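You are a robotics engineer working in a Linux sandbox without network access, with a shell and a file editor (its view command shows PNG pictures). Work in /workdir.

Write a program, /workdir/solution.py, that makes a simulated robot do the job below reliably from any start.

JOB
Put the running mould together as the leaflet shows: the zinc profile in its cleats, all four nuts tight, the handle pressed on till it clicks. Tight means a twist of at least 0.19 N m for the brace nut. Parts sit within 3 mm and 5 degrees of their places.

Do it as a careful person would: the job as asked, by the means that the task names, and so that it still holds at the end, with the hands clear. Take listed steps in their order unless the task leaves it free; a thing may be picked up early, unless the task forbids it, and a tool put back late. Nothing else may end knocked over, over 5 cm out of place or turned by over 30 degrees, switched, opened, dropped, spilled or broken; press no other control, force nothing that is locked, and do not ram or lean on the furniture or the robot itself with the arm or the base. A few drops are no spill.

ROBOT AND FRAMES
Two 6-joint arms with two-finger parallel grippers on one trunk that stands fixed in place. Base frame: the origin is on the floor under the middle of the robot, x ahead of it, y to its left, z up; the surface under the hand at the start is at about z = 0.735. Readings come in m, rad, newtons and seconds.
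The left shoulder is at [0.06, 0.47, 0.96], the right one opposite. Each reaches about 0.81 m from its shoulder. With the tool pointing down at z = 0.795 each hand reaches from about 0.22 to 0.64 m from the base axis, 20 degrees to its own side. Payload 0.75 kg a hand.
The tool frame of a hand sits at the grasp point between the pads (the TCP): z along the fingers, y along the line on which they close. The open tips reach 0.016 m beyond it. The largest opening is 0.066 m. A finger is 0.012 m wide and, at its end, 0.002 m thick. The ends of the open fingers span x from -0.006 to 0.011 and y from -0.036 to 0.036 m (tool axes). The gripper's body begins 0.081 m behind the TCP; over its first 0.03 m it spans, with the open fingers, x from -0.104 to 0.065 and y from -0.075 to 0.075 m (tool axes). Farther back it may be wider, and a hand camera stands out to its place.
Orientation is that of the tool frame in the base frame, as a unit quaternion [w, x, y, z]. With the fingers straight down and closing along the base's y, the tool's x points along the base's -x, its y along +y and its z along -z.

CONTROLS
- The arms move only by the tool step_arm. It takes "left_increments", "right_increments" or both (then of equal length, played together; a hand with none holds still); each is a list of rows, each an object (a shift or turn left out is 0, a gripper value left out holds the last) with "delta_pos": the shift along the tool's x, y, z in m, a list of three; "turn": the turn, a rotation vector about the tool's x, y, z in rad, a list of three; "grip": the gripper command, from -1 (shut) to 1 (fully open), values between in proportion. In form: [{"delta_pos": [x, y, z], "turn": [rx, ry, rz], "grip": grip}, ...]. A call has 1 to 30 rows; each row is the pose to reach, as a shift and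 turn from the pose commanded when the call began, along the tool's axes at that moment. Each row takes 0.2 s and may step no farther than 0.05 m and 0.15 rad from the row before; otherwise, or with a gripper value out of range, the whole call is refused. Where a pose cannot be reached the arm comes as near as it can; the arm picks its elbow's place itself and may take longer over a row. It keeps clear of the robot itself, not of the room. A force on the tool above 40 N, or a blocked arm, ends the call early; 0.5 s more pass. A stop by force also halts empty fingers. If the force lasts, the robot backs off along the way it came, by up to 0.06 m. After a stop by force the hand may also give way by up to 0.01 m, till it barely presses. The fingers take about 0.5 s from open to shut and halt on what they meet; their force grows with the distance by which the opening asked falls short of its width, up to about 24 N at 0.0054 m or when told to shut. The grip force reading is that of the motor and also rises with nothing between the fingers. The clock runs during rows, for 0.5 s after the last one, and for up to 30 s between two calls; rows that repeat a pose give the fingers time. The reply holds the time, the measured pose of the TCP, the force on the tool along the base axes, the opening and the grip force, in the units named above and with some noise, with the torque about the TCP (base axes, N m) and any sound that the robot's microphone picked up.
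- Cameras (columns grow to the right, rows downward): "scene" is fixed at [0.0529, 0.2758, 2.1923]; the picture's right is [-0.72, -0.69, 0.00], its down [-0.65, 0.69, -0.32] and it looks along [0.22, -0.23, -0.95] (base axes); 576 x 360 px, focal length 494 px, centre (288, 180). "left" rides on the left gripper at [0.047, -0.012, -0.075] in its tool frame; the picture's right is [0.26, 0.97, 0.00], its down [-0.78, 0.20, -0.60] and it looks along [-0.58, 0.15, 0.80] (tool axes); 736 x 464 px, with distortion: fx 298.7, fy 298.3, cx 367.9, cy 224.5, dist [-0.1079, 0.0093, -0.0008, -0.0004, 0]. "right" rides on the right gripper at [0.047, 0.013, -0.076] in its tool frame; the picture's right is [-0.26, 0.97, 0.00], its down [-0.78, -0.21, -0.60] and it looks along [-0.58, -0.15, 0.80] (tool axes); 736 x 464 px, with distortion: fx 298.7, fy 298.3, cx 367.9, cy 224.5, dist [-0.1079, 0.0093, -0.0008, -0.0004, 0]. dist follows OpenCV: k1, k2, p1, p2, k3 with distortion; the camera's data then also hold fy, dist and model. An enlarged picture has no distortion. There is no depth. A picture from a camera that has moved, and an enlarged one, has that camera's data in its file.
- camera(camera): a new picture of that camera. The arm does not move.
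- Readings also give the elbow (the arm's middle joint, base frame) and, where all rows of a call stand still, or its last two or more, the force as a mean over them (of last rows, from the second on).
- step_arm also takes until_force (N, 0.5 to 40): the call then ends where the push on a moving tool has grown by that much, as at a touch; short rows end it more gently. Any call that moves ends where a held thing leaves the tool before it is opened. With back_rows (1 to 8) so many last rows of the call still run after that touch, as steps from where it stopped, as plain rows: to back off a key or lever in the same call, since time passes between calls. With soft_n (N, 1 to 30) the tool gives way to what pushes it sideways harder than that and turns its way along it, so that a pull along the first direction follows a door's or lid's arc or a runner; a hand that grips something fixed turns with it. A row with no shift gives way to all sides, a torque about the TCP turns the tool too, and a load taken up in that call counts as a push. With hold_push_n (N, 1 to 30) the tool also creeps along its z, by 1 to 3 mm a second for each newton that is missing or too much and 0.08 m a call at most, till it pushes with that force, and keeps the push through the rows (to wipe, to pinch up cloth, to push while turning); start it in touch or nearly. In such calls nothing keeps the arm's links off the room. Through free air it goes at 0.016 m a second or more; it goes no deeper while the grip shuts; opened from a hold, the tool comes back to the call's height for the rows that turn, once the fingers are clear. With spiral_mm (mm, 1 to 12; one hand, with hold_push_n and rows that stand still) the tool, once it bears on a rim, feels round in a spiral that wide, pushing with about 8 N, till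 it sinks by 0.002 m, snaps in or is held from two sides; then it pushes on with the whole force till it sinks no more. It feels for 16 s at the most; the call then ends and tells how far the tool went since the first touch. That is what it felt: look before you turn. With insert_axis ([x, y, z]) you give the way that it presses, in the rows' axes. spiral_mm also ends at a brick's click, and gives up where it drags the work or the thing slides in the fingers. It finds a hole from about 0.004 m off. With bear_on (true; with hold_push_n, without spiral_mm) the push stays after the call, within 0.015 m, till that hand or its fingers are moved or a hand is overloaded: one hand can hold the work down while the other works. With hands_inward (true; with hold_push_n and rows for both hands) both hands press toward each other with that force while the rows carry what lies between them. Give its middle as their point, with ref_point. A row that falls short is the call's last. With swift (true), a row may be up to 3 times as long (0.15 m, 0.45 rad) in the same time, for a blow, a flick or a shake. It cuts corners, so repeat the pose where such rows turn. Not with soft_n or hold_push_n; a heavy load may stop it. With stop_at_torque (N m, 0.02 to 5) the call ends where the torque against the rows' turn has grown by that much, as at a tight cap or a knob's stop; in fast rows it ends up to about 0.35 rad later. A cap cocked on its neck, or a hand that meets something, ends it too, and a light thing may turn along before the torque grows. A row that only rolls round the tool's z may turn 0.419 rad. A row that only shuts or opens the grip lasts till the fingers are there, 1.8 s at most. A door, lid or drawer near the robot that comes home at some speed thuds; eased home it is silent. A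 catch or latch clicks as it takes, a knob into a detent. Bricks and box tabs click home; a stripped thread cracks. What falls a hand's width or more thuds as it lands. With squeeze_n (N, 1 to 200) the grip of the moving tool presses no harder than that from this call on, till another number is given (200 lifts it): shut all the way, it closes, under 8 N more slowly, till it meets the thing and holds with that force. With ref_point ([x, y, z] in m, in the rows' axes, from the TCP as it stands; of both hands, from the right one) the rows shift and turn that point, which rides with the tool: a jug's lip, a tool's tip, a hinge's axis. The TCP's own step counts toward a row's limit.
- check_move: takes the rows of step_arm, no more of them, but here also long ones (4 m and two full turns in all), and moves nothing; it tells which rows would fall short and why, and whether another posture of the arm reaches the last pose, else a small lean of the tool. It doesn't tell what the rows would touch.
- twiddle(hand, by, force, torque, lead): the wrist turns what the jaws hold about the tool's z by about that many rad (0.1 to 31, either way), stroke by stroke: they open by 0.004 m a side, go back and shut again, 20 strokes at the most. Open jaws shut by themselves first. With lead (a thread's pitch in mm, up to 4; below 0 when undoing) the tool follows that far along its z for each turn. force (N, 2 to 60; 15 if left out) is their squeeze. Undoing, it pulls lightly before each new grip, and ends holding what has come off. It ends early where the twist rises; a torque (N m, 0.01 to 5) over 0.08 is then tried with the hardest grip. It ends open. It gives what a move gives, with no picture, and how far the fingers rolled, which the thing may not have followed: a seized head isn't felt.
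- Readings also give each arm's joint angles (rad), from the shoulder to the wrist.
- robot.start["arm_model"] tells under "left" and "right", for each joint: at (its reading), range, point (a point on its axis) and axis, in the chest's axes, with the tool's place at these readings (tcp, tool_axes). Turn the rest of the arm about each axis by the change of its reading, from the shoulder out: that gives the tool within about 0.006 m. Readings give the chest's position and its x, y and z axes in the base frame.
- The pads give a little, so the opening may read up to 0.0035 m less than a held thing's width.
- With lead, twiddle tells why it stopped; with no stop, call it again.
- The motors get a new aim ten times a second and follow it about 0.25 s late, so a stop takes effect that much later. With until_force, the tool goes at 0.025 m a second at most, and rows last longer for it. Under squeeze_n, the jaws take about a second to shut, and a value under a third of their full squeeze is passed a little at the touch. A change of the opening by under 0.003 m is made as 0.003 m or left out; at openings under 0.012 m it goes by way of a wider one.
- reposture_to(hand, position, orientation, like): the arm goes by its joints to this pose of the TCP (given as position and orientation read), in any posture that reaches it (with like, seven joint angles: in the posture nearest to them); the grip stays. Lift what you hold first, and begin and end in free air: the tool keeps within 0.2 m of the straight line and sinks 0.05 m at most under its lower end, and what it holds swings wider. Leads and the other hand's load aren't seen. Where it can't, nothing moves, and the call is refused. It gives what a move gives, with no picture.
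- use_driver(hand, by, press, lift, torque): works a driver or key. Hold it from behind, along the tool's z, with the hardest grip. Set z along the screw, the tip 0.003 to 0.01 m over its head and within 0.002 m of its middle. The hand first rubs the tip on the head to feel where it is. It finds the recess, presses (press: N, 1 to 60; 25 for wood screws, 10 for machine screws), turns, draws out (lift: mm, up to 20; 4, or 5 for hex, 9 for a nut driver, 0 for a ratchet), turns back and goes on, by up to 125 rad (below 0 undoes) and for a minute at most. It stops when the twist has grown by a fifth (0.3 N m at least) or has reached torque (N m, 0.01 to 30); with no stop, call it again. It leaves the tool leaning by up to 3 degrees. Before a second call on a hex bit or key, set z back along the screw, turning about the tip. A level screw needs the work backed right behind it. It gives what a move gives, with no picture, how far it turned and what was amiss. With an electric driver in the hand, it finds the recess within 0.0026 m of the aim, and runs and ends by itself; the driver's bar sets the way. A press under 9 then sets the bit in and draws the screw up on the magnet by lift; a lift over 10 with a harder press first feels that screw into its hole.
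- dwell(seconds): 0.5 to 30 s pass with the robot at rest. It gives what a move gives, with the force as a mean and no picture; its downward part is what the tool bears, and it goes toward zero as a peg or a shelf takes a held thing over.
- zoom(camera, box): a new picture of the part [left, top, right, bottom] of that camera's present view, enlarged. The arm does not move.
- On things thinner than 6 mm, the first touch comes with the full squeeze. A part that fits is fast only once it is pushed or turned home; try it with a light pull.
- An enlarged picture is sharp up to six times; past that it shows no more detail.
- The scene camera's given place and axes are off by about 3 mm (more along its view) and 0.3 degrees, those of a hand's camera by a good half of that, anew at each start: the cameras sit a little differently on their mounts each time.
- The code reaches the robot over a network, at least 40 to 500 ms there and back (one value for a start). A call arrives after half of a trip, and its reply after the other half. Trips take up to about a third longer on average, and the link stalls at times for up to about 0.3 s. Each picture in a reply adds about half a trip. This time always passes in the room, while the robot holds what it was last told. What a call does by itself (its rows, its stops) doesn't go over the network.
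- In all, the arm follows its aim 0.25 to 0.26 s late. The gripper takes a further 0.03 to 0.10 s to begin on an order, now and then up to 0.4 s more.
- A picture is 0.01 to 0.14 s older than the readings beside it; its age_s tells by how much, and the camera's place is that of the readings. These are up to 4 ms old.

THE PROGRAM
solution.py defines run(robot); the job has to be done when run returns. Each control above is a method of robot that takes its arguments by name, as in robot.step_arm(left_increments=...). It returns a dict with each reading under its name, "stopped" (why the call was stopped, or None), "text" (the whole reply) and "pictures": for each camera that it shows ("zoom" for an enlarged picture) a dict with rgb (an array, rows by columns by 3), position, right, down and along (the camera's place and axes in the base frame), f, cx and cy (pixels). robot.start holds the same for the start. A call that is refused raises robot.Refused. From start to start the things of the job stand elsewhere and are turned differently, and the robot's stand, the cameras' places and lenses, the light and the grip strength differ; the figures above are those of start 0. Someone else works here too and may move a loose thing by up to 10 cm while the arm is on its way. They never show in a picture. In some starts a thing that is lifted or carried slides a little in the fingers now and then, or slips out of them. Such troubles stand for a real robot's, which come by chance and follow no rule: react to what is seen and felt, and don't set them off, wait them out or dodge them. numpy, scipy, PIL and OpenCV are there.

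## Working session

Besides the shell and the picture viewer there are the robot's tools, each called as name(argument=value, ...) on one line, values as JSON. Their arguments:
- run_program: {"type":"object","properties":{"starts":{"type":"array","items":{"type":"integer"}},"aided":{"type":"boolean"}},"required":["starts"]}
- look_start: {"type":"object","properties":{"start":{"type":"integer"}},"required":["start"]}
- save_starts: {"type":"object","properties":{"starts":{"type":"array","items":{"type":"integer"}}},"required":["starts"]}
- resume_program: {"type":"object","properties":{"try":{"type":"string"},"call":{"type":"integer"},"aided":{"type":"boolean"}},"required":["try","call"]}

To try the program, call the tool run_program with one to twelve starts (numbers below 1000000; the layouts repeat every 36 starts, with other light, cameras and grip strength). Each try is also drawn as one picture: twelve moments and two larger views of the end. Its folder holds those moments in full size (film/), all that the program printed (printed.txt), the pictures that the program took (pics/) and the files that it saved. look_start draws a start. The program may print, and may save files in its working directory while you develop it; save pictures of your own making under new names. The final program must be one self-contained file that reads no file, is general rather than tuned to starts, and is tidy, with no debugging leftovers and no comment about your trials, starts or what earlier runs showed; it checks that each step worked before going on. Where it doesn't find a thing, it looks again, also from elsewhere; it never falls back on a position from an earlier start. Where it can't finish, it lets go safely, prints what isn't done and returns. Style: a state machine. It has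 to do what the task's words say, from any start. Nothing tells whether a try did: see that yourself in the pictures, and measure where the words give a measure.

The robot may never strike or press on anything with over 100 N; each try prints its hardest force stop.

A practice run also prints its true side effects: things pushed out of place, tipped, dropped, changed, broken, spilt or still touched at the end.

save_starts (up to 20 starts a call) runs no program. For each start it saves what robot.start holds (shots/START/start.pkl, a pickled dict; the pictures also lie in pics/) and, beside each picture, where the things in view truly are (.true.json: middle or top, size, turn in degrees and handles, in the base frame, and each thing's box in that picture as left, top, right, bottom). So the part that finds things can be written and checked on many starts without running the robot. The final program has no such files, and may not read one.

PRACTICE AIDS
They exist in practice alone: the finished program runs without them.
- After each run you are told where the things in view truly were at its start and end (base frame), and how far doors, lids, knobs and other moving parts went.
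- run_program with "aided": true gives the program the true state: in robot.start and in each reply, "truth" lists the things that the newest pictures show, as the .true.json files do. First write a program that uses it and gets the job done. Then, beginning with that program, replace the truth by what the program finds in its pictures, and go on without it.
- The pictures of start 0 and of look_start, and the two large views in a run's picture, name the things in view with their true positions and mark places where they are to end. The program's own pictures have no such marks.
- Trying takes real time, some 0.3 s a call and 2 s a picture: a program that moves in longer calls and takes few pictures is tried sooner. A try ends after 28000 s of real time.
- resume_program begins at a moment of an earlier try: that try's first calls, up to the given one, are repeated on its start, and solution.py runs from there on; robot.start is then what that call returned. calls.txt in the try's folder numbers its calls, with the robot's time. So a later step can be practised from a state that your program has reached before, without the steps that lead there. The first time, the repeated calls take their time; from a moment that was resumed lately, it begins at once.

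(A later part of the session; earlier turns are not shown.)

```bash
cd /workdir && cat src/i_hands.py
```

```text
# ---------------------------------------------------------------- picking and placing

SLIP = sigmas((1, 0.1, 1), (0.15, 1.5, 0.15))  # what a part may do between the pads
TIPS = np.array([2.75, 0, 16]) * MM


class Hands:
    """Picks parts up and puts them down, watching them all the way."""

    def __init__(self, rig, scene, space, eyes):
        self.rig, self.scene, self.space, self.eyes = rig, scene, space, eyes
        self.board, self.slipper, self.stock = (scene.named(name) for name in ('board', 'slipper', 'stock'))

    def hover(self, arm, T, rise, width=None):
        q = arm.joints_for(T)
        if arm.margin(q) < -0.1:
            raise Failed('out of the %s hand\'s reach' % arm.side)
        self.space.travel(arm, self.space.raised(arm, q, rise), width)

    def above(self, arm, T, height):
        """Takes the tool to a height above pose T, or as high as it reaches."""
        goals = shift(np.outer(np.linspace(height, 0, 10), Z)) @ T
        arm.glide(goals[np.argmax(arm.margin(arm.joints_for(goals, arm.q)) > -0.05)])

    def check_lying(self, arm, part):
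        """Looks at a part that lies below the hand. It is lost if neither picture shows it there."""
        part.loosen(FLAT)
        for point in (None, part.centre):
            if self.eyes.sees(self.eyes.look(arm, point, part.radius + 0.015), part, FLAT):
                return
        part.lose()
        raise Failed('the %s is not where it was' % part.name)

    def check_mould(self, arms):
        """Looks at the mould with one hand after the other. It is lost if it fails to show where it is in view."""
        verdicts = []
        for arm in filter(None, arms):
            verdicts.append(self.eyes.sees(self.eyes.look(arm), self.slipper, FLAT))
            if verdicts[-1]:
                return
        if False in verdicts:
            self.slipper.lose()
            raise Failed('the slipper is not where it was')

    def check_held(self, arm, look, shaken=1.0):
        """Whether the look shows the held part, wherever it has slipped to."""
        return self.eyes.sees(look, arm.load, max(shaken, 1) * SLIP, PADS[0])

    def close_on(self, plan, root):
        """Shuts the fingers on a part in the planned grasp. The root is the part itself, or what it stands on."""
        arm, part, grasp = plan.arm, plan.part, plan.grasp
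        self.hover(arm, part.world @ grasp, 0.06, min(plan.width + 2 * LEEWAY + 4 * MM, OPEN))
        expected = part.world
        self.check_lying(arm, root)
        self.above(arm, part.world @ grasp, 0.027)
        self.check_lying(arm, root)
        strayed = offset(expected, part.world)
        if norm(strayed[:3]) > 6 * MM or norm(strayed[3:]) > 10 * DEG:
            raise Failed('the %s has moved' % part.name)
        arm.glide(shift(3 * MM * Z) @ part.world @ grasp)
        arm.settle(part.world @ grasp, PADS[0], 0.8 * MM, 5)
        arm.grip(0)
        if not max(plan.width - 4.5 * MM, 0.5 * MM) < arm.width < plan.width + 2 * MM:
            root.loosen(4 * FLAT)
            raise Failed('the fingers did not get hold of the %s' % part.name)

    def pick(self, plan):
        arm, part = plan.arm, plan.part
        self.close_on(plan, part)
        self.take(arm, part)
        arm.rise(0.045)
        part.loosen(2 * SLIP, PADS[0])
        self.check_held(arm, self.eyes.look(arm))

    @staticmethod
    def take(arm, part):
        """Ties the part to the hand, whose pads have centred and squared it."""
        local, normal = inv(arm.tool) @ part.world, Z if part.round else X if part.kind in ('stock', 'zinc') else Y
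        across = local[:3, :3] @ normal
        squared = unit(across * (X + Z if part.round else Y))
        local = shift(PADS[0]) @ pose(rotation(np.cross(across, squared))) @ shift(-PADS[0]) @ local
        nearest = carry(inv(local), PADS[0]) * (Z if part.round else 1 - normal)
        part.attach(arm.hand, shift(-carry(local, nearest)[1] * Y) @ local, sigmas((0.5, 0.6, 0.5), 0.4))
        part.loosen(SLIP, PADS[0])
        arm.load_width = arm.width

    @staticmethod
    def let_go(arm, rise=0.06):
        arm.grip(min(arm.width + 13 * MM, OPEN))
        arm.rise(rise)

    def set_down(self, plan):
        arm, part = plan.arm, plan.part

        def tool_for(height):
            return shift(height * Z) @ self.eyes.rested(part, plan.goal) @ inv(part.local)

        self.hover(arm, tool_for(0), 0.06)
        part.loosen(2 * SLIP, PADS[0])
        self.check_held(arm, self.eyes.look(arm))
        self.above(arm, tool_for(0), 0.02)
        arm.glide(tool_for(6 * MM))
        part.loosen(SLIP, PADS[0])
        self.check_held(arm, self.eyes.look(arm))
        arm.settle(tool_for(3 * MM), PADS[0], 1.5 * MM, 3)
        arm.glide(tool_for(-1.5 * MM))
        part.move_to(self.board, self.eyes.settled(part, part.world), sigmas((2.5, 2.5, 0.2), (0.2, 0.2, 1.5)))
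        part.ferried += 1
        self.let_go(arm, 0.045)
        self.check_lying(arm, part)

    def slide(self, plan):
        """Slides the mould along the board by its stock."""
        arm, slipper = plan.arm, self.slipper
        goal = plan.goal[:3, 3]
        self.close_on(plan, slipper)
        hold, attitude_ = inv(arm.tool) @ slipper.world, arm.tool[:3, :3]
        for _ in range(20):
            rest = (goal - self.stock.place) * (1, 1, 0)
            if norm(rest) < 4 * MM:
                return self.let_go(arm)
            leg = rest * min(1, 0.03 / norm(rest))
            arm.glide(pose(attitude_, (self.stock.world @ plan.grasp)[:3, 3] + leg), until_force=20)
            slipper.move_to(self.board, self.eyes.settled(slipper, arm.tool @ hold), 2.5 * FLAT)
            if not self.eyes.sees(self.eyes.look(arm), slipper, FLAT) or not arm.synced:
                break
            hold = inv(arm.tool) @ slipper.world
        raise Failed('the mould does not slide to its place')

    def press(self, arm, T, forces):
        """Presses with the shut fingertips, with one force after the other till something clicks.

        T is the pose of the tool, as a function, at which they just touch.
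        """
        self.above(arm, T(), 0.012)
        self.eyes.look(arm)
        arm.glide(shift(4 * MM * Z) @ T())
        arm.settle(shift(2.5 * MM * Z) @ T(), TIPS, 0.8 * MM, 5)
        clicks = self.rig.clicks
        for force in forces:
            if self.rig.clicks == clicks:
                arm.send([arm.aim] * 15, hold_push_n=force)
        arm.lose_aim()
        arm.rise(0.07)


class Fitting:
    """Brings a held part onto its seat in small steps, while the other hand's camera watches from the side."""

    def __init__(self, hands, plan, step):
        self.hands, self.eyes, self.step = hands, hands.eyes, step
        self.arm, self.part, self.index, self.spotter = plan.arm, plan.part, plan.index, None
        self.base, self.clicks = hands.scene.named(step.bases[0]), hands.rig.clicks

    @property
    def clicked(self):
        return self.hands.rig.clicks > self.clicks

    @property
    def home(self):
        return self.step.seats(self.hands.scene)[self.index]

    @property
    def mouth(self):
        return carry(self.home, self.step.keys.mean(0)) + self.step.lead * Z

    @property
    def point(self):
        return carry(self.part.local, self.step.keys.mean(0))

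    def misses(self):
        """Where the part's keys are, from where they are to end."""
        return carry(self.part.world, self.step.keys) - carry(self.home, self.step.keys)

    def height(self):
        return self.misses()[:, 2].max()

    def tool_for(self, height, aside=(0, 0)):
        return self.home @ shift((*aside, height)) @ inv(self.part.local)

    def shake_mould(self, shaken):
        self.hands.slipper.loosen(shaken * 0.5 * FLAT)
        for part in self.hands.slipper.riders:
            if part.kind != 'nut':
                part.loosen(min(shaken, 1) * sigmas(0.15, 0.2 if part.kind == 'stock' else 0.1))

    def watch(self, shaken=1.0):
        """Looks anew at the part and its seat, both of which may have given way."""
        self.part.loosen(shaken * SLIP, PADS[0])
        self.shake_mould(shaken)
        if self.spotter:
            self.eyes.look(self.spotter, self.mouth, norm(self.step.keys - self.step.keys.mean(0)).max() + 0.03)
        look = self.eyes.look(self.arm)
        self.hands.check_held(self.arm, look)
        return look

    def approach(self):
        """Brings the part over its seat, and makes sure that the mould is where it is thought to be."""
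        self.hands.hover(self.arm, self.tool_for(self.step.lead), 0.03)
        self.shake_mould(2)
        self.part.loosen(2 * SLIP, PADS[0])
        working = [self.arm.joints_for(self.tool_for(height), self.arm.q) for height in (0, self.step.lead)]
        self.spotter = self.eyes.watch_from_side(self.arm, self.mouth, np.nan_to_num(working))
        self.hands.check_mould([self.spotter, self.arm])
        self.watch()

    def line_up(self):
        lead, bias = self.step.lead, np.array([self.step.bias, 0])
        self.arm.glide(self.tool_for(lead + 8 * MM, bias))
        self.watch(0.3)
        for _ in range(3):
            self.arm.settle(self.tool_for(lead + 3.5 * MM, bias), self.point, 0.5 * MM, 6)
            self.watch(0.1)
            if norm(self.misses()[:, :2] - self.home[:2, :2] @ bias).max() < 0.8 * MM:
                break

    def enter(self):
        """Steps down until the keys are in. Where they rest on a rim, it feels around."""
        lead, bias, stuck = self.step.lead, np.array([self.step.bias, 0]), 0
        for _ in range(16):
            before = self.height()
            aside = bias if before > lead - 1.2 * MM else -0.5 * bias
            aside = aside + 0.45 * MM * np.sqrt(max(stuck - 1, 0)) * np.array([np.cos(2.4 * stuck), np.sin(2.4 * stuck)])
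            goal = self.tool_for(self.misses()[:, 2].mean() - 2.2 * MM, aside)
            self.arm.edge(goal, self.point, before > lead + 3 * MM)
            self.watch(0.5)
            if self.height() < lead - self.step.bite:
                return True
            stuck += before - self.height() < 0.6 * MM and before < lead + 1.5 * MM
            if stuck > 7 or np.ptp(self.misses()[:, 2]) > 5 * MM or self.arm.force[2] > 18:
                break
        return False

    def lower(self):
        for _ in range(8):
            if self.height() < self.step.stop + 1.8 * MM:
                return True
            self.arm.glide(self.tool_for(max(self.height() - 0.025, self.step.stop - 1.5 * MM)))
            self.watch()
        return False

    def insert(self):
        for _ in range(4):
            self.line_up()
            if self.enter():
                self.lower()
                return
        raise Failed('the %s does not go in' % self.part.name)

    def release(self):
        self.part.move_to(self.base, shift(self.step.stop * Z * (self.part.kind == 'nut')) @ self.home, sigmas(0.5, 0.5))
        self.hands.let_go(self.arm)

    def rest(self, arms):
        """Looks for the part on its seat with these hands. Gives how high above it the part is, or None if it is not there."""
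        part, step = self.part, self.step
        self.shake_mould(2)
        self.hands.check_mould(arms)
        part.known = False
        looks = [self.eyes.look(arm, carry(self.home, part.middle), part.radius + 0.02)[0] for arm in arms if arm]
        best = (SEEN, None)
        for height in np.unique([0, step.stop, step.lead - step.bite]):
            part.move_to(self.base, shift(height * Z) @ self.home, sigmas((0.7, 0.7, 3), 1))
            shares = [self.hands.scene.fit(picture, part) for picture in looks]
            best = max(best, (np.mean([s for s in shares if s is not None] or [0]), part.world), key=lambda entry: entry[0])
            if best[0] > 0.8:
                break
        if best[1] is not None:
            part.move_to(self.base, best[1], sigmas(0.3, 0.3))
        if best[1] is None or norm(self.misses()[:, :2]).max() > 3 * MM:
            part.lose()
            return None
        if part.kind == 'nut':
            part.move_to(self.base, shift(self.height() * Z) @ self.home, sigmas((0.1, 0.1, 0.5), 0.2))
        return self.height()


class Tightening:
    """Runs a nut down its stud with strokes of the last joint, and feels when it is tight."""

    STROKE = 2.6
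    GRIP = np.array([0, 0, 9]) * MM
    FIRM, TIGHT, ENOUGH = 0.09, 0.27, 0.2  # N m beyond the twist of a free nut

    def __init__(self, fitting, arm):
        self.fitting, self.hands, self.eyes = fitting, fitting.hands, fitting.eyes
        self.nut, self.arm, self.spotter, self.steadied = fitting.part, arm, None, False
        self.twists, self.firm_for = [], 0

    def grip_pose(self):
        """The pose of the upright tool on the nut, rolled as it is now."""
        T = self.arm.tool
        T = nudged(T, np.r_[0, 0, 0, np.cross(T[:3, 2], -Z)])
        return shift(carry(self.nut.world, HOLDS['nut'][1][0] * np.array(MM)) - carry(T, self.GRIP)) @ T

    def roll(self, angle, **options):
        """Turns the last joint to an angle, counted the way that tightens."""
        arm = self.arm
        angles = np.linspace(arm.aim[5], arm.sign * angle, int(abs(arm.sign * angle - arm.aim[5]) / 0.4) + 2)[1:]
        for part in np.array_split(angles, len(angles) // 8 + 1):
            aims = [np.r_[arm.aim[:5], q] for q in [*part, part[-1], part[-1]]]
            if arm.send(aims, **options)['stopped']:
                break

    def start(self, T, hold):
        """Brings the hand over the nut. The other hand holds the mould, or else watches it."""
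        arm, hands = self.arm, self.hands
        q = np.r_[arm.joints_for(T)[:5], -arm.sign * self.STROKE]
        hands.space.travel(arm, hands.space.raised(arm, q, 0.035), 0.04)
        if hold:
            hands.close_on(hold, hands.slipper)
        rolled = [np.r_[q[:5], angle] for angle in np.linspace(-2.6, 2.6, 7)]
        self.spotter = hold.arm if hold else self.eyes.watch_from_side(arm, self.nut.centre, rolled)
        self.steadied = bool(hold)

    def observe(self):
        """Looks anew at the nut and at the mould, which may have turned with it."""
        self.fitting.shake_mould(2)
        self.nut.loosen(sigmas((0.02, 0.02, 1), 0.02))
        pivot = carry(inv(self.hands.board.world), self.nut.place)
        self.hands.slipper.loosen(sigmas(0, (0, 0, 1 if self.steadied else 3)), pivot)
        if self.spotter:
            self.eyes.look(self.spotter, *([self.nut.centre, 0.05] if self.steadied else []))
        self.hands.check_mould([self.arm, self.spotter])

    def stroke(self):
        """One stroke. Gives True once the nut is tight."""
        arm = self.arm
        self.observe()
        if arm.tool[2, 3] - self.grip_pose()[2, 3] > 6 * MM:
            self.hands.above(arm, self.grip_pose(), 0.015)
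            arm.glide(shift(3 * MM * Z) @ self.grip_pose())
        arm.settle(self.grip_pose(), self.GRIP, 0.6 * MM, 6)
        arm.grip(0)
        if abs(arm.width - span(self.nut)) > 4 * MM:
            raise Failed('the fingers did not get hold of the nut')
        if self.fitting.height() > 1.8 * MM and not self.twists:
            self.roll(self.STROKE, stop_at_torque=0.17)
        elif self.snug():
            return True
        arm.grip(0.04)
        if not arm.synced:
            self.twists.append(0.04)
            arm.rise(0.03)
            arm.sync()
        self.roll(-self.STROKE)
        return False

    def snug(self):
        """Turns on in small steps to the end of the stroke. Gives True once the nut is tight."""
        arm = self.arm
        while arm.sign * arm.aim[5] < self.STROKE:
            free = np.median([0.04] * 3 + [twist for twist in self.twists if twist < 0.11])
            recent = np.array(([free] * 3 + self.twists)[-3:]) - free
            if np.median(recent) > (self.TIGHT if self.firm_for < 0.8 else self.ENOUGH):
                return True
            if self.firm_for > 1.6:
                raise Failed('the nut does not get tight')
            step = 0.08 if recent[-1] > self.FIRM else 0.2
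            self.firm_for += step * (recent[-1] > self.FIRM)
            self.roll(arm.sign * arm.aim[5] + step)
            self.twists.append(arm.moment[2])
            if recent[-1] > self.FIRM and not self.steadied:
                self.observe()
        return False
```

```bash
cd /workdir && cat src/j_job.py
```

```text
# ---------------------------------------------------------------- the job

def kit_scene():
    scene = Scene()
    for name, kind, shape, count in (
            ('board', 'board', board_shape(), 1), ('leaflet', 'leaflet', leaflet_shape(), 1),
            ('slipper', 'slipper', slipper_shape(), 1), ('stock', 'stock', stock_shape(), 1),
            ('zinc', 'zinc', zinc_shape(), 1), ('long brace', 'brace', brace_shape(93.5), 1),
            ('short brace', 'brace', brace_shape(70.7), 1), ('pillar', 'pillar', pillar_shape(), 2),
            ('nut', 'nut', nut_shape(), 4), ('handle', 'handle', handle_shape(), 1)):
        for _ in range(count):
            scene.add(name, kind, shape)
    return scene


class Job:
    """The state machine. Each state is a method that gives the next one; a failure leads to 'recover'."""

    SETBACKS = 14
    STROKES = 22

    def __init__(self, robot):
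        self.scene = kit_scene()
        self.rig = Rig(robot, self.scene)
        self.space = Space(self.rig, self.scene)
        self.eyes = Eyes(self.rig, self.scene, self.space)
        self.planner = Planner(self.rig, self.scene, self.space, self.eyes)
        self.hands = Hands(self.rig, self.scene, self.space, self.eyes)
        self.steps, self.done = leaflet_steps(), []
        self.plan = self.fitting = None
        self.setbacks, self.failures, self.searches = 0, 0, 0

    def run(self, state=None):
        state = state or self.survey
        while state:
            try:
                state = state()
            except (Failed, self.rig.robot.Refused) as trouble:
                print('Setback in %s: %s' % (state.__name__, trouble))
                self.setbacks += 1
                self.failures += 1
                if self.setbacks < self.SETBACKS:
                    state = self.recover
                else:
                    state = self.give_up if self.setbacks < self.SETBACKS + 3 else self.report

    # ------------------------------------------------------------ finding the parts

    def survey(self):
        eyes, leaflet = self.eyes, self.scene.named('leaflet')
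        eyes.locate_board()
        pictures = eyes.survey()
        eyes.slide_to_fit(leaflet, pictures, eyes.board.world @ shift((0.26, 0, -9 * MM)), 0.12, 15 * DEG)
        for part in self.planner.loose():
            if not any((self.scene.fit(picture, part) or 0) >= SEEN for picture in pictures):
                part.lose()
        unseen = eyes.search(pictures)
        for _ in range(6):
            if eyes.missing() and len(unseen):
                crowded = np.argmax([np.sum(norm(unseen - point) < 0.04) for point in unseen[::10]])
                point = unseen[::10][crowded]
                unseen = unseen[norm(unseen - point) > 0.08]
                eyes.search(eyes.look_around(point, 0.25, ((10, 40), (35, -30))))
        return self.choose

    def search(self):
        """Looks for what is missing: first around where it was last, then everywhere, from new sides each time."""
        eyes = self.eyes
        self.searches += 1
        for part in eyes.missing():
            if not part.known and part.local[2, 3] > 0:
                point = np.r_[part.centre[:2], BOARD_TOP]
                eyes.search(eyes.look_around(point, 0.33, ((15, 25), (35, -35), (35, 70))))
        if eyes.missing():
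            eyes.search(eyes.survey(40 * (-1) ** self.searches * self.searches ** 0.5))
        return self.check if self.fitting and self.planner.slipper.known else self.choose

    # ------------------------------------------------------------ moving the parts

    def choose(self):
        if not self.steps:
            return self.inspect
        missing, step = self.eyes.missing(), self.steps[0]
        needed = not self.planner.slipper.known or all(part.name != step.part for part in self.planner.loose())
        if missing and self.searches < (3 if needed else 1):
            return self.search
        if needed:
            print('Not found: the %s' % missing[0].name)
            return self.give_up
        if self.failures >= 3:
            self.planner.barred.append((step, self.planner.slipper.place))
            self.failures = 0
        held = next((arm.load for arm in self.rig.arms if arm.load), None)
        self.plan = self.planner.onward(held, self.steps) if held else self.planner.next_move(self.steps)
        if not self.plan:
            print('There is no way to get on with %s' % step.name)
            return self.give_up
        if held:
            return self.fit if self.plan.purpose == 'fit' else self.set_down
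        return self.slide if self.plan.purpose == 'slide' else self.pick

    def pick(self):
        plan = self.plan
        self.space.park(but=plan.arm)
        self.hands.pick(plan)
        self.plan = (self.planner.fitting(plan.part, self.steps[0]) if plan.purpose == 'fit' else
                     self.planner.carriage(plan.part, plan.goal[None], 0.025, 'ferry'))
        if not self.plan:
            raise Failed('the %s sits badly in the fingers' % plan.part.name)
        return self.fit if plan.purpose == 'fit' else self.set_down

    def set_down(self):
        self.space.park()
        if self.plan.purpose == 'back':
            fitting = Fitting(self.hands, self.plan, ZINC_BACK)
            fitting.approach()
            fitting.insert()
            fitting.release()
            fitting.rest([fitting.spotter, fitting.arm])
        else:
            self.hands.set_down(self.plan)
        return self.choose

    def slide(self):
        self.space.park(but=self.plan.arm)
        self.hands.slide(self.plan)
        return self.choose

    def fit(self):
        self.space.park()
        fitting = Fitting(self.hands, self.plan, self.steps[0])
        fitting.approach()
        self.fitting = fitting
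        fitting.insert()
        fitting.release()
        return self.check

    # ------------------------------------------------------------ making sure, and making fast

    def check(self):
        """Makes sure that the part has come to rest on its seat."""
        fitting, step = self.fitting, self.steps[0]
        height = fitting.rest([fitting.spotter, fitting.arm])
        views = self.eyes.views(fitting.mouth, 0.22, ((45, 30), (55, -30)))
        while height is None and (arm := next(views, None)):
            height = fitting.rest([arm])
        if height is None:
            self.fitting = None
            raise Failed('the %s is not on its seat' % step.part)
        fitting.part.step = step
        if step.part == 'nut':
            return self.tighten
        return self.press if step.part == 'handle' or height > 2 * MM else self.tick

    def tighten(self):
        nut = self.fitting.part
        arm, T, hold = self.planner.upright(nut.centre + 0.0115 * Z, 0.04, [], steadied=True)
        self.space.park(but=arm)
        tightening = Tightening(self.fitting, arm)
        tightening.start(T, hold)
        if not any(tightening.stroke() for _ in range(self.STROKES)):
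            raise Failed('the nut does not run down')
        self.hands.let_go(arm, 0.035)
        tightening.observe()
        if hold:
            self.hands.let_go(hold.arm)
        if self.fitting.height() > 2 * MM:
            raise Failed('the nut is stuck above the brace')
        return self.tick

    def press(self):
        fitting, part = self.fitting, self.fitting.part
        point = np.array(PRESS_POINTS[part.kind]) * MM
        arm, T, _ = self.planner.upright(carry(part.world, point) + TIPS[2] * Z, 0, self.space.obstacles([part]))

        def touching():
            return pose(T[:3, :3], carry(part.world, point) - T[:3, :3] @ TIPS)

        self.space.park(but=arm)
        self.hands.hover(arm, touching(), 0.035, 0)
        fitting.arm, fitting.spotter = arm, self.eyes.watch_from_side(arm, fitting.mouth, [arm.joints_for(T)])
        fitting.shake_mould(2)
        self.hands.check_mould([fitting.spotter, arm])
        self.hands.press(arm, touching, (15, 22, 30) if part.kind == 'handle' else (8,))
        arm.grip(OPEN)
        height = fitting.rest([fitting.spotter, arm])
        if height is None or height > 2 * MM or (part.kind == 'handle' and not fitting.clicked):
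            raise Failed('the %s is not pressed home' % part.name)
        return self.tick

    def tick(self):
        print('Done: %s' % self.steps[0].name)
        self.done.append(self.fitting)
        self.steps, self.fitting = self.steps[1:], None
        self.failures = self.searches = 0
        return self.choose

    def inspect(self):
        """A last look at the whole mould from several sides."""
        slipper = self.planner.slipper
        slipper.loosen(2 * FLAT)
        for fitting in self.done:
            fitting.part.loosen(sigmas(0.7, 0.5))
        point = carry(slipper.world, np.array([0, -60, 60]) * MM)
        looks = [self.eyes.look(arm) for arm in self.eyes.views(point, 0.25, ((50, 15), (35, -40), (35, 60)))]
        for fitting in self.done:
            seen = any((shares.get(fitting.part) or 0) >= SEEN for _, shares in looks)
            if not seen or norm(fitting.misses()).max() > 3 * MM:
                print('Not confirmed in the last look: %s' % fitting.step.name)
        self.space.park()
        return self.report

    # ------------------------------------------------------------ when something has gone wrong

    def free_hands(self):
        """Lets go of all that is not being carried, and lifts the hands that are down among the parts."""
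        for arm in self.rig.arms:
            if not arm.load and arm.width < OPEN - 13 * MM:
                arm.grip(arm.width + 13 * MM)
            if arm.tool[2, 3] < BOARD_TOP + 0.16:
                arm.rise(0.05)

    def recover(self):
        fitting = self.fitting
        if fitting and fitting.part.held and fitting.height() < fitting.step.lead - fitting.step.bite:
            fitting.release()
        self.free_hands()
        self.searches = 0
        if fitting and not fitting.part.held:
            return self.check if self.planner.slipper.known else self.search
        self.fitting = None
        return self.choose

    def give_up(self):
        """Sets down what is still in the hands, and takes them out of the way."""
        self.free_hands()
        for arm in self.rig.arms:
            if arm.load:
                self.plan = self.planner.put_away(arm.load, self.steps)
                if self.plan:
                    self.set_down()
        self.space.park()
        return self.report

    def report(self):
        for step in self.steps:
            print('Not done: %s' % step.name)
        if not self.steps:
            print('The running mould is together.')


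def run(robot):
    Job(robot).run()
```

```bash
cd /workdir && cat src/a_base.py src/b_shapes.py src/c_picture.py
```

```text
"""Puts the running mould together with two soft-jointed arms and their hand cameras.

Scene   keeps the pose of every part and the errors of both arms in one Kalman filter, fed by model edges.
Eyes    points the hand cameras and finds the parts.
Planner chooses grasps and paths that are in reach and clear of everything.
Job     is the state machine that goes through the leaflet's steps and checks each of them.
"""
import itertools
from collections import namedtuple

import cv2
import numpy as np
from scipy.spatial import ConvexHull
from scipy.spatial.transform import Rotation

MM = 1e-3
DEG = np.pi / 180
X, Y, Z = np.eye(3)


class Failed(Exception):
    """A step did not work out."""


# ---------------------------------------------------------------- poses (4 x 4, alone or stacked)

def pose(R=np.eye(3), p=(0, 0, 0)):
    R, p = np.asarray(R, float), np.asarray(p, float)
    T = np.zeros(np.broadcast_shapes(R.shape[:-2], p.shape[:-1]) + (4, 4))
    T[..., :3, :3], T[..., :3, 3], T[..., 3, 3] = R, p, 1
    return T


def shift(p):
    return pose(p=p)


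def rotation(vector):
    vector = np.asarray(vector, float)
    return Rotation.from_rotvec(vector.reshape(-1, 3)).as_matrix().reshape(vector.shape + (3,))


def spin(axis, angle):
    return pose(rotation(np.multiply.outer(angle, axis)))


def turn_of(T):
    return Rotation.from_matrix(T[..., :3, :3].reshape(-1, 3, 3)).as_rotvec().reshape(T.shape[:-2] + (3,))


def inv(T):
    R = np.swapaxes(T[..., :3, :3], -1, -2)
    return pose(R, -(R @ T[..., :3, 3:])[..., 0])


def carry(T, points):
    points = np.asarray(points, float)
    moved = points @ np.swapaxes(T[..., :3, :3], -1, -2)
    return moved + (T[..., :3, 3] if points.ndim == 1 else T[..., None, :3, 3])


def nudged(T, x):
    """T shifted by x[:3] and turned by x[3:] about its own origin, both along the outer axes."""
    return pose(rotation(x[..., 3:]) @ T[..., :3, :3], T[..., :3, 3] + x[..., :3])


def offset(T, goal):
    """The nudge that takes T to the goal."""
    return np.concatenate([goal[..., :3, 3] - T[..., :3, 3], turn_of(goal @ inv(T))], -1)


def norm(v):
    return np.linalg.norm(v, axis=-1)


def unit(v):
    return v / np.maximum(norm(v), 1e-12)[..., None]


def angle_between(a, b):
    return np.arccos(np.clip(np.sum(unit(a) * unit(b), -1), -1, 1))


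def levelled(T):
    """T turned about its origin, the shortest way, until its z is vertical."""
    up = Z if T[2, 2] > 0 else -Z
    return nudged(T, np.r_[0, 0, 0, unit(np.cross(T[:3, 2], up)) * angle_between(T[:3, 2], up)])


def heading(T):
    return np.arctan2(T[..., 1, 0], T[..., 0, 0])


def combinations(*values):
    return np.array(list(itertools.product(*values)), float).T


def sigmas(mm, deg):
    return np.r_[np.broadcast_to(mm, 3) * MM, np.broadcast_to(deg, 3) * DEG]


# ---------------------------------------------------------------- shapes (drawn in mm)

COLOURS = {'wood': (205, 165, 108), 'batten': (180, 148, 98), 'board': (88, 80, 73), 'table': (185, 148, 95),
           'cleat': (150, 82, 42), 'zinc': (125, 125, 122), 'steel': (150, 148, 145), 'brass': (170, 135, 48),
           'red': (165, 40, 32), 'hole': (45, 28, 15), 'black': (30, 28, 24), 'paper': (225, 222, 215)}


class Solid:
    """A convex piece. Its edges are looked for in pictures unless it is only a backdrop."""

    def __init__(self, corners, stuff, backdrop=False):
        self.corners = np.array(corners, float) * MM
        self.stuff, self.backdrop = stuff, backdrop
        hull = ConvexHull(self.corners)
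        self.planes = hull.equations[np.unique(hull.equations.round(6), axis=0, return_index=True)[1]]
        ends, faces = [], []
        for i, (triangle, neighbours) in enumerate(zip(hull.simplices, hull.neighbors)):
            for k, j in enumerate(neighbours):
                if j > i and hull.equations[i, :3] @ hull.equations[j, :3] < 1 - 1e-8:
                    ends.append(np.delete(triangle, k))
                    faces.append([hull.equations[i], hull.equations[j]])
        self.ends, self.faces = self.corners[np.array(ends)], np.array(faces)
        self.sharp = angle_between(self.faces[:, 0, :3], self.faces[:, 1, :3]) > 28 * DEG
        self.triangles = self.corners[hull.simplices]
        self.centre = (self.corners.min(0) + self.corners.max(0)) / 2
        self.radius = norm(self.corners - self.centre).max()

    def hit(self, origin, rays):
        """Distance along each ray to the piece (inf for a miss), and the normal there."""
        slope = rays @ self.planes[:, :3].T
        slope[np.abs(slope) < 1e-12] = 1e-12
        t = -(self.planes[:, :3] @ origin + self.planes[:, 3]) / slope
        entering = np.where(slope < 0, t, -np.inf)
        face = entering.argmax(1)
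        enter = entering[np.arange(len(rays)), face]
        met = (enter < np.where(slope > 0, t, np.inf).min(1)) & (enter > 0)
        return np.where(met, enter, np.inf), self.planes[face, :3]


def box(xs, ys, zs, stuff, backdrop=False):
    return Solid(list(itertools.product(xs, ys, zs)), stuff, backdrop)


def lathe(profile, stuff, x=0, y=0, sides=32, backdrop=False):
    angles = np.arange(sides) * 2 * np.pi / sides
    return Solid([(x + r * np.cos(a), y + r * np.sin(a), z) for z, r in profile for a in angles], stuff, backdrop)


def plate(xs, top, undersides, stuff):
    """A plate in convex strips, each given by the (y, z) along its underside."""
    return [Solid([(x, y, z) for x in xs for y, z in under + [(under[0][0], top), (under[-1][0], top)]], stuff)
            for under in undersides]


def bore(z, outward, radius, x=0):
    return lathe([(z - 0.1 * outward, radius), (z + 0.02 * outward, radius)], 'hole', x, sides=16)


def stud(x, y):
    return lathe([(84, 3), (104.6, 3), (105.6, 2.1)], 'steel', x, y, 16)


def board_shape():
    solids = [box((-179.5, 179.5), (-450, 450), (-9, 0), 'board'),
              box((-193, 600), (-900, 900), (-40, -9), 'table', backdrop=True)]
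    solids += [box((10, 119.5), (y - 5, y + 5), (0, 8), 'batten') for y in (250.4, 350.4)]
    solids += [box((4.4 + s * 1.5, 4.4 + s * 9.5), (-370.4, -220.4), (0, 18), 'batten') for s in (-1, 1)]
    solids += [box((89.7 + s * 9.6, 89.7 + s * 17.4), (y - 6, y + 6), (0, 15), 'batten')
               for s in (-1, 1) for y in (-215.4, -420)]
    return solids + [lathe([(0, 3), (12, 3)], 'batten', -50, y, 12, backdrop=True) for y in (280, 360)]


def slipper_shape():
    solids = [box((-125, 125), (-25, 25), (0, 13), 'wood')]
    for s in (-1, 1):
        solids += [box((s * 9.7, s * 125), (-25, 25), (13, 23), 'wood'), stud(s * 100, 0),
                   lathe([(23, 3), (84, 3)], 'batten', s * 100, 0, 16)]
    return solids


def stock_shape():
    solids = plate((-9, 9), 84, [[(42, 0), (27.8, 0), (25.8, 3)], [(25.8, 13.3), (-25.8, 13.3)],
                                 [(-25.8, 3), (-27.8, 0), (-41.8, 0)], [(-41.8, 51), (-69.5, 51)],
                                 [(-69.5, 51), (-99.8, 26.3), (-130, 25.4)], [(-130, 25.4), (-156.3, 11.6)],
                                 [(-156.3, 0), (-182, 0)]], 'wood')
    solids += [stud(0, -100), stud(0, -158), lathe([(84, 4), (93.8, 4), (96, 2.5)], 'steel', 0, 5.5, 16)]
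    for outer, slot, lip in ((-27, -33.5, -39.8), (-173, -166.5, -160.2)):
        solids += [box((-9, -12.2), (outer, slot), (1, 84), 'cleat'), box((-12.2, -16.7), (outer, lip), (1, 81), 'cleat')]
    return solids


def zinc_shape():
    body = plate((-1, 1), 79, [[(-66, 3), (-64, 0), (-52, 0)], [(-52, 2), (-45, 2.3), (-40, 5), (-29, 13.3)],
                               [(-29, 13.3), (-16, 15.3)],
                               [(-16, 11), (-5, 11), (2, 11.8), (9, 13.5), (16, 16.5), (22, 20.5), (26, 25), (32.5, 41)],
                               [(32.5, 41), (53.7, 41)], [(53.7, 0), (64, 0), (66, 3)]], 'zinc')
    return body + [Solid([(x, y, z) for x in (-1, 1) for y, z in ((66, 79), (64.2, 101.6), (39.8, 101.6), (38, 79))], 'zinc')]


def brace_shape(half):
    arc = np.linspace(-np.pi / 2, np.pi / 2, 13)
    rim = [(s * (half + 11.2 * np.cos(a)), 11.2 * np.sin(a), z) for s in (-1, 1) for a in arc for z in (0, 10)]
    return [Solid(rim, 'wood')] + [bore(z, way, 3.6, s * half) for s in (-1, 1) for z, way in ((10, 1), (0, -1))]


def pillar_shape():
    return [lathe([(0, 11), (60.9, 11)], 'cleat'), bore(60.9, 1, 3.65), bore(0, -1, 3.65)]


def nut_shape():
    return [lathe([(5, 12.75), (16, 12.75)], 'brass'), lathe([(0, 7.9), (5, 7.9)], 'brass'),
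            bore(16, 1, 3.35), bore(0, -1, 3.35)]


def handle_shape():
    return [lathe([(0, 10.85), (14, 10.85)], 'red'), lathe([(14, 10.85), (25.2, 15.35), (35.1, 15.35), (41, 10.9)], 'red'),
            bore(0, -1, 4.1)]


def leaflet_shape():
    return [Solid([(x + t, y, z) for x, z in ((0, 0), (140, 262)) for t in (0, 4) for y in (-210, 210)], 'paper')]


def finger_shape(side):
    """One finger, with its pad on the plane y = 0 of the tool's frame."""
    pieces = [[(-3.5, 17, 0, 3), (9, 17, 0, 3), (-17, -58, 2, 21), (-15, -64, 2, 21), (24, -44, 1.5, 21), (0, -25, 1, 18)],
              [(23, -42, 1.5, 23), (30, -49, 1.5, 23), (32, -56, 1.5, 23), (26, -66, 1.5, 23), (-14, -64, 2, 23)],
              [(x, z, 2.5, 24) for x in (-14, 25) for z in (-62, -95)]]
    return [Solid([(x, side * y, z) for x, z, *ys in piece for y in ys], 'black', True) for piece in pieces]


FINGERS = {side: finger_shape(side) for side in (-1, 1)}
PALM = [box((-40, 40), (-75, 75), (-125, -81), 'black', True), box((-104, -40), (-32, 32), (-128, -81), 'black', True),
        lathe([(-235, 38), (-125, 38)], 'black', sides=12, backdrop=True)]
CAMERA_CASE = box((40, 80), (-40, 40), (-125, -68), 'black', True)

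FOREARM = lathe([(-30, 42), (335, 42)], 'black', sides=12, backdrop=True)


# ---------------------------------------------------------------- pictures

GAMMA = 1.2


class Picture:
    """A hand camera's picture with its lens. Its pose rides on the camera's estimate until it is pinned."""

    def __init__(self, data, arm):
        self.rgb, self.arm = np.asarray(data['rgb']), arm
        self.size = np.array(self.rgb.shape[1::-1])
        self.focal = np.array([data['f'], data.get('fy', data['f'])])
        self.centre = np.array([data['cx'], data['cy']]) - 0.5
        self.lens = np.array(data.get('dist', np.zeros(5)), float)
        u, _, vt = np.linalg.svd(np.array([data['right'], data['down'], data['along']], float).T)
        self.mount = inv(arm.reading @ shift(arm.lens_place)) @ pose(u @ vt, data['position'])
        self.anchor, self.blurred, self.blockers = arm.camera, {}, None

    @property
    def pose(self):
        return self.anchor.world @ self.mount

    def pin(self, node):
        """Ties the picture to a thing that stays put, so that it can be used after the arms have moved on."""
        self.blockers = [body for arm in self.arm.scene.arms for body in arm.bodies()]
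        self.anchor, self.mount, self.blurred = node, inv(node.world) @ self.pose, {}
        return self

    def pixels(self, points):
        """Pixels of points that are given in the camera's frame."""
        x, y = (points[..., k] / np.maximum(points[..., 2], 1e-4) for k in (0, 1))
        if self.lens.any():
            k1, k2, p1, p2, _ = self.lens
            r2 = np.minimum(x * x + y * y, 4.0)
            gain = 1 + k1 * r2 + k2 * r2 * r2
            x, y = (x * gain + 2 * p1 * x * y + p2 * (r2 + 2 * x * x), y * gain + p1 * (r2 + 2 * y * y) + 2 * p2 * x * y)
        return np.stack([x, y], -1) * self.focal + self.centre

    def project(self, points):
        return self.pixels(carry(inv(self.pose), points))

    def rays(self, uv):
        uv = np.atleast_2d(np.asarray(uv, float))
        points = np.c_[(uv - self.centre) / self.focal, np.ones(len(uv))]
        for _ in range(12 if self.lens.any() else 0):
            points[:, :2] += (uv - self.pixels(points)) / self.focal
        return unit(points) @ self.pose[:3, :3].T

    def inside(self, uv, margin=3):
        return np.all((uv > margin) & (uv < self.size - 1 - margin), -1)

    def sample(self, uv, blur=0.7):
        """Colours, lifted a little off black, at a two-dimensional array of pixels."""
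        if blur not in self.blurred:
            self.blurred[blur] = cv2.GaussianBlur(self.rgb.astype(np.float32), (0, 0), blur) + 12
        return cv2.remap(self.blurred[blur], uv.astype(np.float32), None, cv2.INTER_LINEAR,
                         borderMode=cv2.BORDER_REPLICATE)


def cast(bodies, origin, rays, beyond=0):
    """Distance and expected log colour of the first piece that each ray meets beyond a distance."""
    depth, colour = np.full(len(rays), np.inf), np.zeros((len(rays), 3))
    for solids, T in bodies:
        start, ways = carry(inv(T), origin), rays @ T[:3, :3]
        for solid in solids:
            to = solid.centre - start
            near = np.flatnonzero(to @ to - np.maximum(ways @ to, 0) ** 2 < solid.radius ** 2)
            if len(near):
                t, normal = solid.hit(start, ways[near])
                first = (t < depth[near]) & (t > beyond)
                light = 0.55 + 0.45 * np.maximum(normal[first] @ T[2, :3], -0.5)
                k = near[first]
                depth[k], colour[k] = t[first], np.outer(light, COLOURS[solid.stuff])
    return depth, np.log(colour + 12)


def tinted(step):
    """A step in log colour, with its hue counting for more than its brightness."""
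    return 2.0 * step - 1.3 * step.mean(-1, keepdims=True)


def likeness(step, expected):
    """A colour step's part along the expected one. As light and shade are unsure, reversed brightness counts too."""
    reversed_ = expected - 2 * expected.mean(-1, keepdims=True)
    return np.maximum(np.sum(step * expected, -1), 0.55 * np.sum(step * reversed_, -1))


class Outline:
    """Points on the visible edges of some bodies, in the first one's frame, with the step in colour across each."""

    def __init__(self, picture, bodies, others, most=260):
        self.picture, camera, T = picture, picture.pose, bodies[0][1]
        view, ends = inv(camera) @ T, []
        for solids, frame in bodies:
            eye = inv(frame) @ camera[:, 3]
            for solid in (solid for solid in solids if not solid.backdrop):
                front = solid.faces @ eye > 0
                shown = solid.ends[np.where(solid.sharp, front.any(1), front[:, 0] != front[:, 1])]
                ends.append(carry(inv(T) @ frame, shown.reshape(-1, 3)))
        a, b = np.concatenate(ends).reshape(-1, 2, 3).transpose(1, 0, 2)
        eye = inv(view)[:, 3]
        count = np.clip(norm(b - a) / norm(eye[:3] - (a + b) / 2) * picture.focal[0] / 3 + 0.7, 1, 600).astype(int)
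        edge = np.repeat(np.arange(len(a)), count)
        share = (np.arange(len(edge)) - np.repeat(np.cumsum(count) - count, count) + 0.5) / count[edge]
        self.points, self.along = a[edge] + (b - a)[edge] * share[:, None], unit(b - a)[edge]
        self.step = np.zeros_like(self.points)
        seen = carry(view, self.points)
        self.keep((seen[:, 2] > 0.02) & picture.inside(picture.pixels(seen), 5), (3 if len(bodies) == 1 else 5) * most)
        if len(self):
            uv, across = self.place(T)
            to = carry(T, self.points) - camera[:3, 3]
            rays = np.concatenate([unit(to), picture.rays(uv - 0.8 * across), picture.rays(uv + 0.8 * across)])
            depth, colour = (v.reshape((3, len(self)) + v.shape[1:]) for v in cast(bodies + others, camera[:3, 3], rays))
            self.step = tinted(colour[2] - colour[1])
            self.keep((depth[0] > norm(to) - 0.4 * MM) & (depth[1:].min(0) > norm(to) - 10 * MM)
                      & np.isfinite(depth[1:]).all(0) & (norm(self.step) > 0.12), most)

    def __len__(self):
        return len(self.points)

    def keep(self, mask, most):
        k = np.flatnonzero(mask)
        if len(k) > most:
            k = k[np.linspace(0, len(k) - 1, most).astype(int)]
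        self.points, self.along, self.step = self.points[k], self.along[k], self.step[k]

    def place(self, T):
        """Pixels of the points, and the directions across the edges, for one or many poses of the body."""
        view = inv(self.picture.pose) @ T
        uv = self.picture.pixels(carry(view, self.points))
        tangent = unit(self.picture.pixels(carry(view, self.points + 1e-5 * self.along)) - uv)
        return uv, tangent[..., ::-1] * (-1, 1)

    def scores(self, poses, gap):
        """How well each pose of the body agrees with the picture, looking gap pixels to both sides of the edges."""
        blur, scores = max(0.7, 2 ** np.floor(np.log2(gap / 2))), []
        for first in range(0, len(poses), 1000):
            uv, across = self.place(poses[first:first + 1000])
            step = tinted(np.log(self.picture.sample(uv + gap * across, blur) / self.picture.sample(uv - gap * across, blur)))
            agreement = likeness(step, unit(self.step)) / (norm(step) + 0.25)
            scores.append(np.mean(agreement * self.picture.inside(uv), -1))
        return np.concatenate(scores)

    def slopes(self, T):
        """Pixels that each point moves across its edge for a nudge of the body."""
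        uv, across = self.place(T)
        points = carry(T, self.points)
        g = np.sum((self.picture.project(points + 1e-6 * np.eye(3)[:, None]) - uv) * across, -1).T / 1e-6
        return np.c_[g, np.cross(points - T[:3, 3], g)]

    def match(self, T, reach):
        """How many pixels across its edge each point is seen, and how clearly."""
        uv, across = self.place(T)
        line = self.picture.sample(uv[:, None] + np.arange(-reach - 2, reach + 3)[:, None] * across[:, None])
        line = (line / line.mean(1, keepdims=True)) ** GAMMA / GAMMA
        response = likeness(tinted(line[:, 2:] - line[:, :-2]) / 2, unit(self.step)[:, None])
        steps, middle = np.arange(-reach, reach + 1), response[:, 1:-1]
        peak = (middle >= response[:, :-2]) & (middle >= response[:, 2:])
        k = np.where(peak, np.sqrt(np.maximum(middle, 0)) * np.exp(-0.6 * (steps / reach) ** 2), -1).argmax(1)
        rows = np.arange(len(k))
        a, b, c = (response[rows, k + i] for i in range(3))
        found = steps[k] + np.clip(0.5 * (a - c) / np.minimum(a - 2 * b + c, -1e-9), -0.5, 0.5)
        return found, np.where(peak[rows, k], np.clip((b - 0.012) / 0.04, 0, 1), 0)
```

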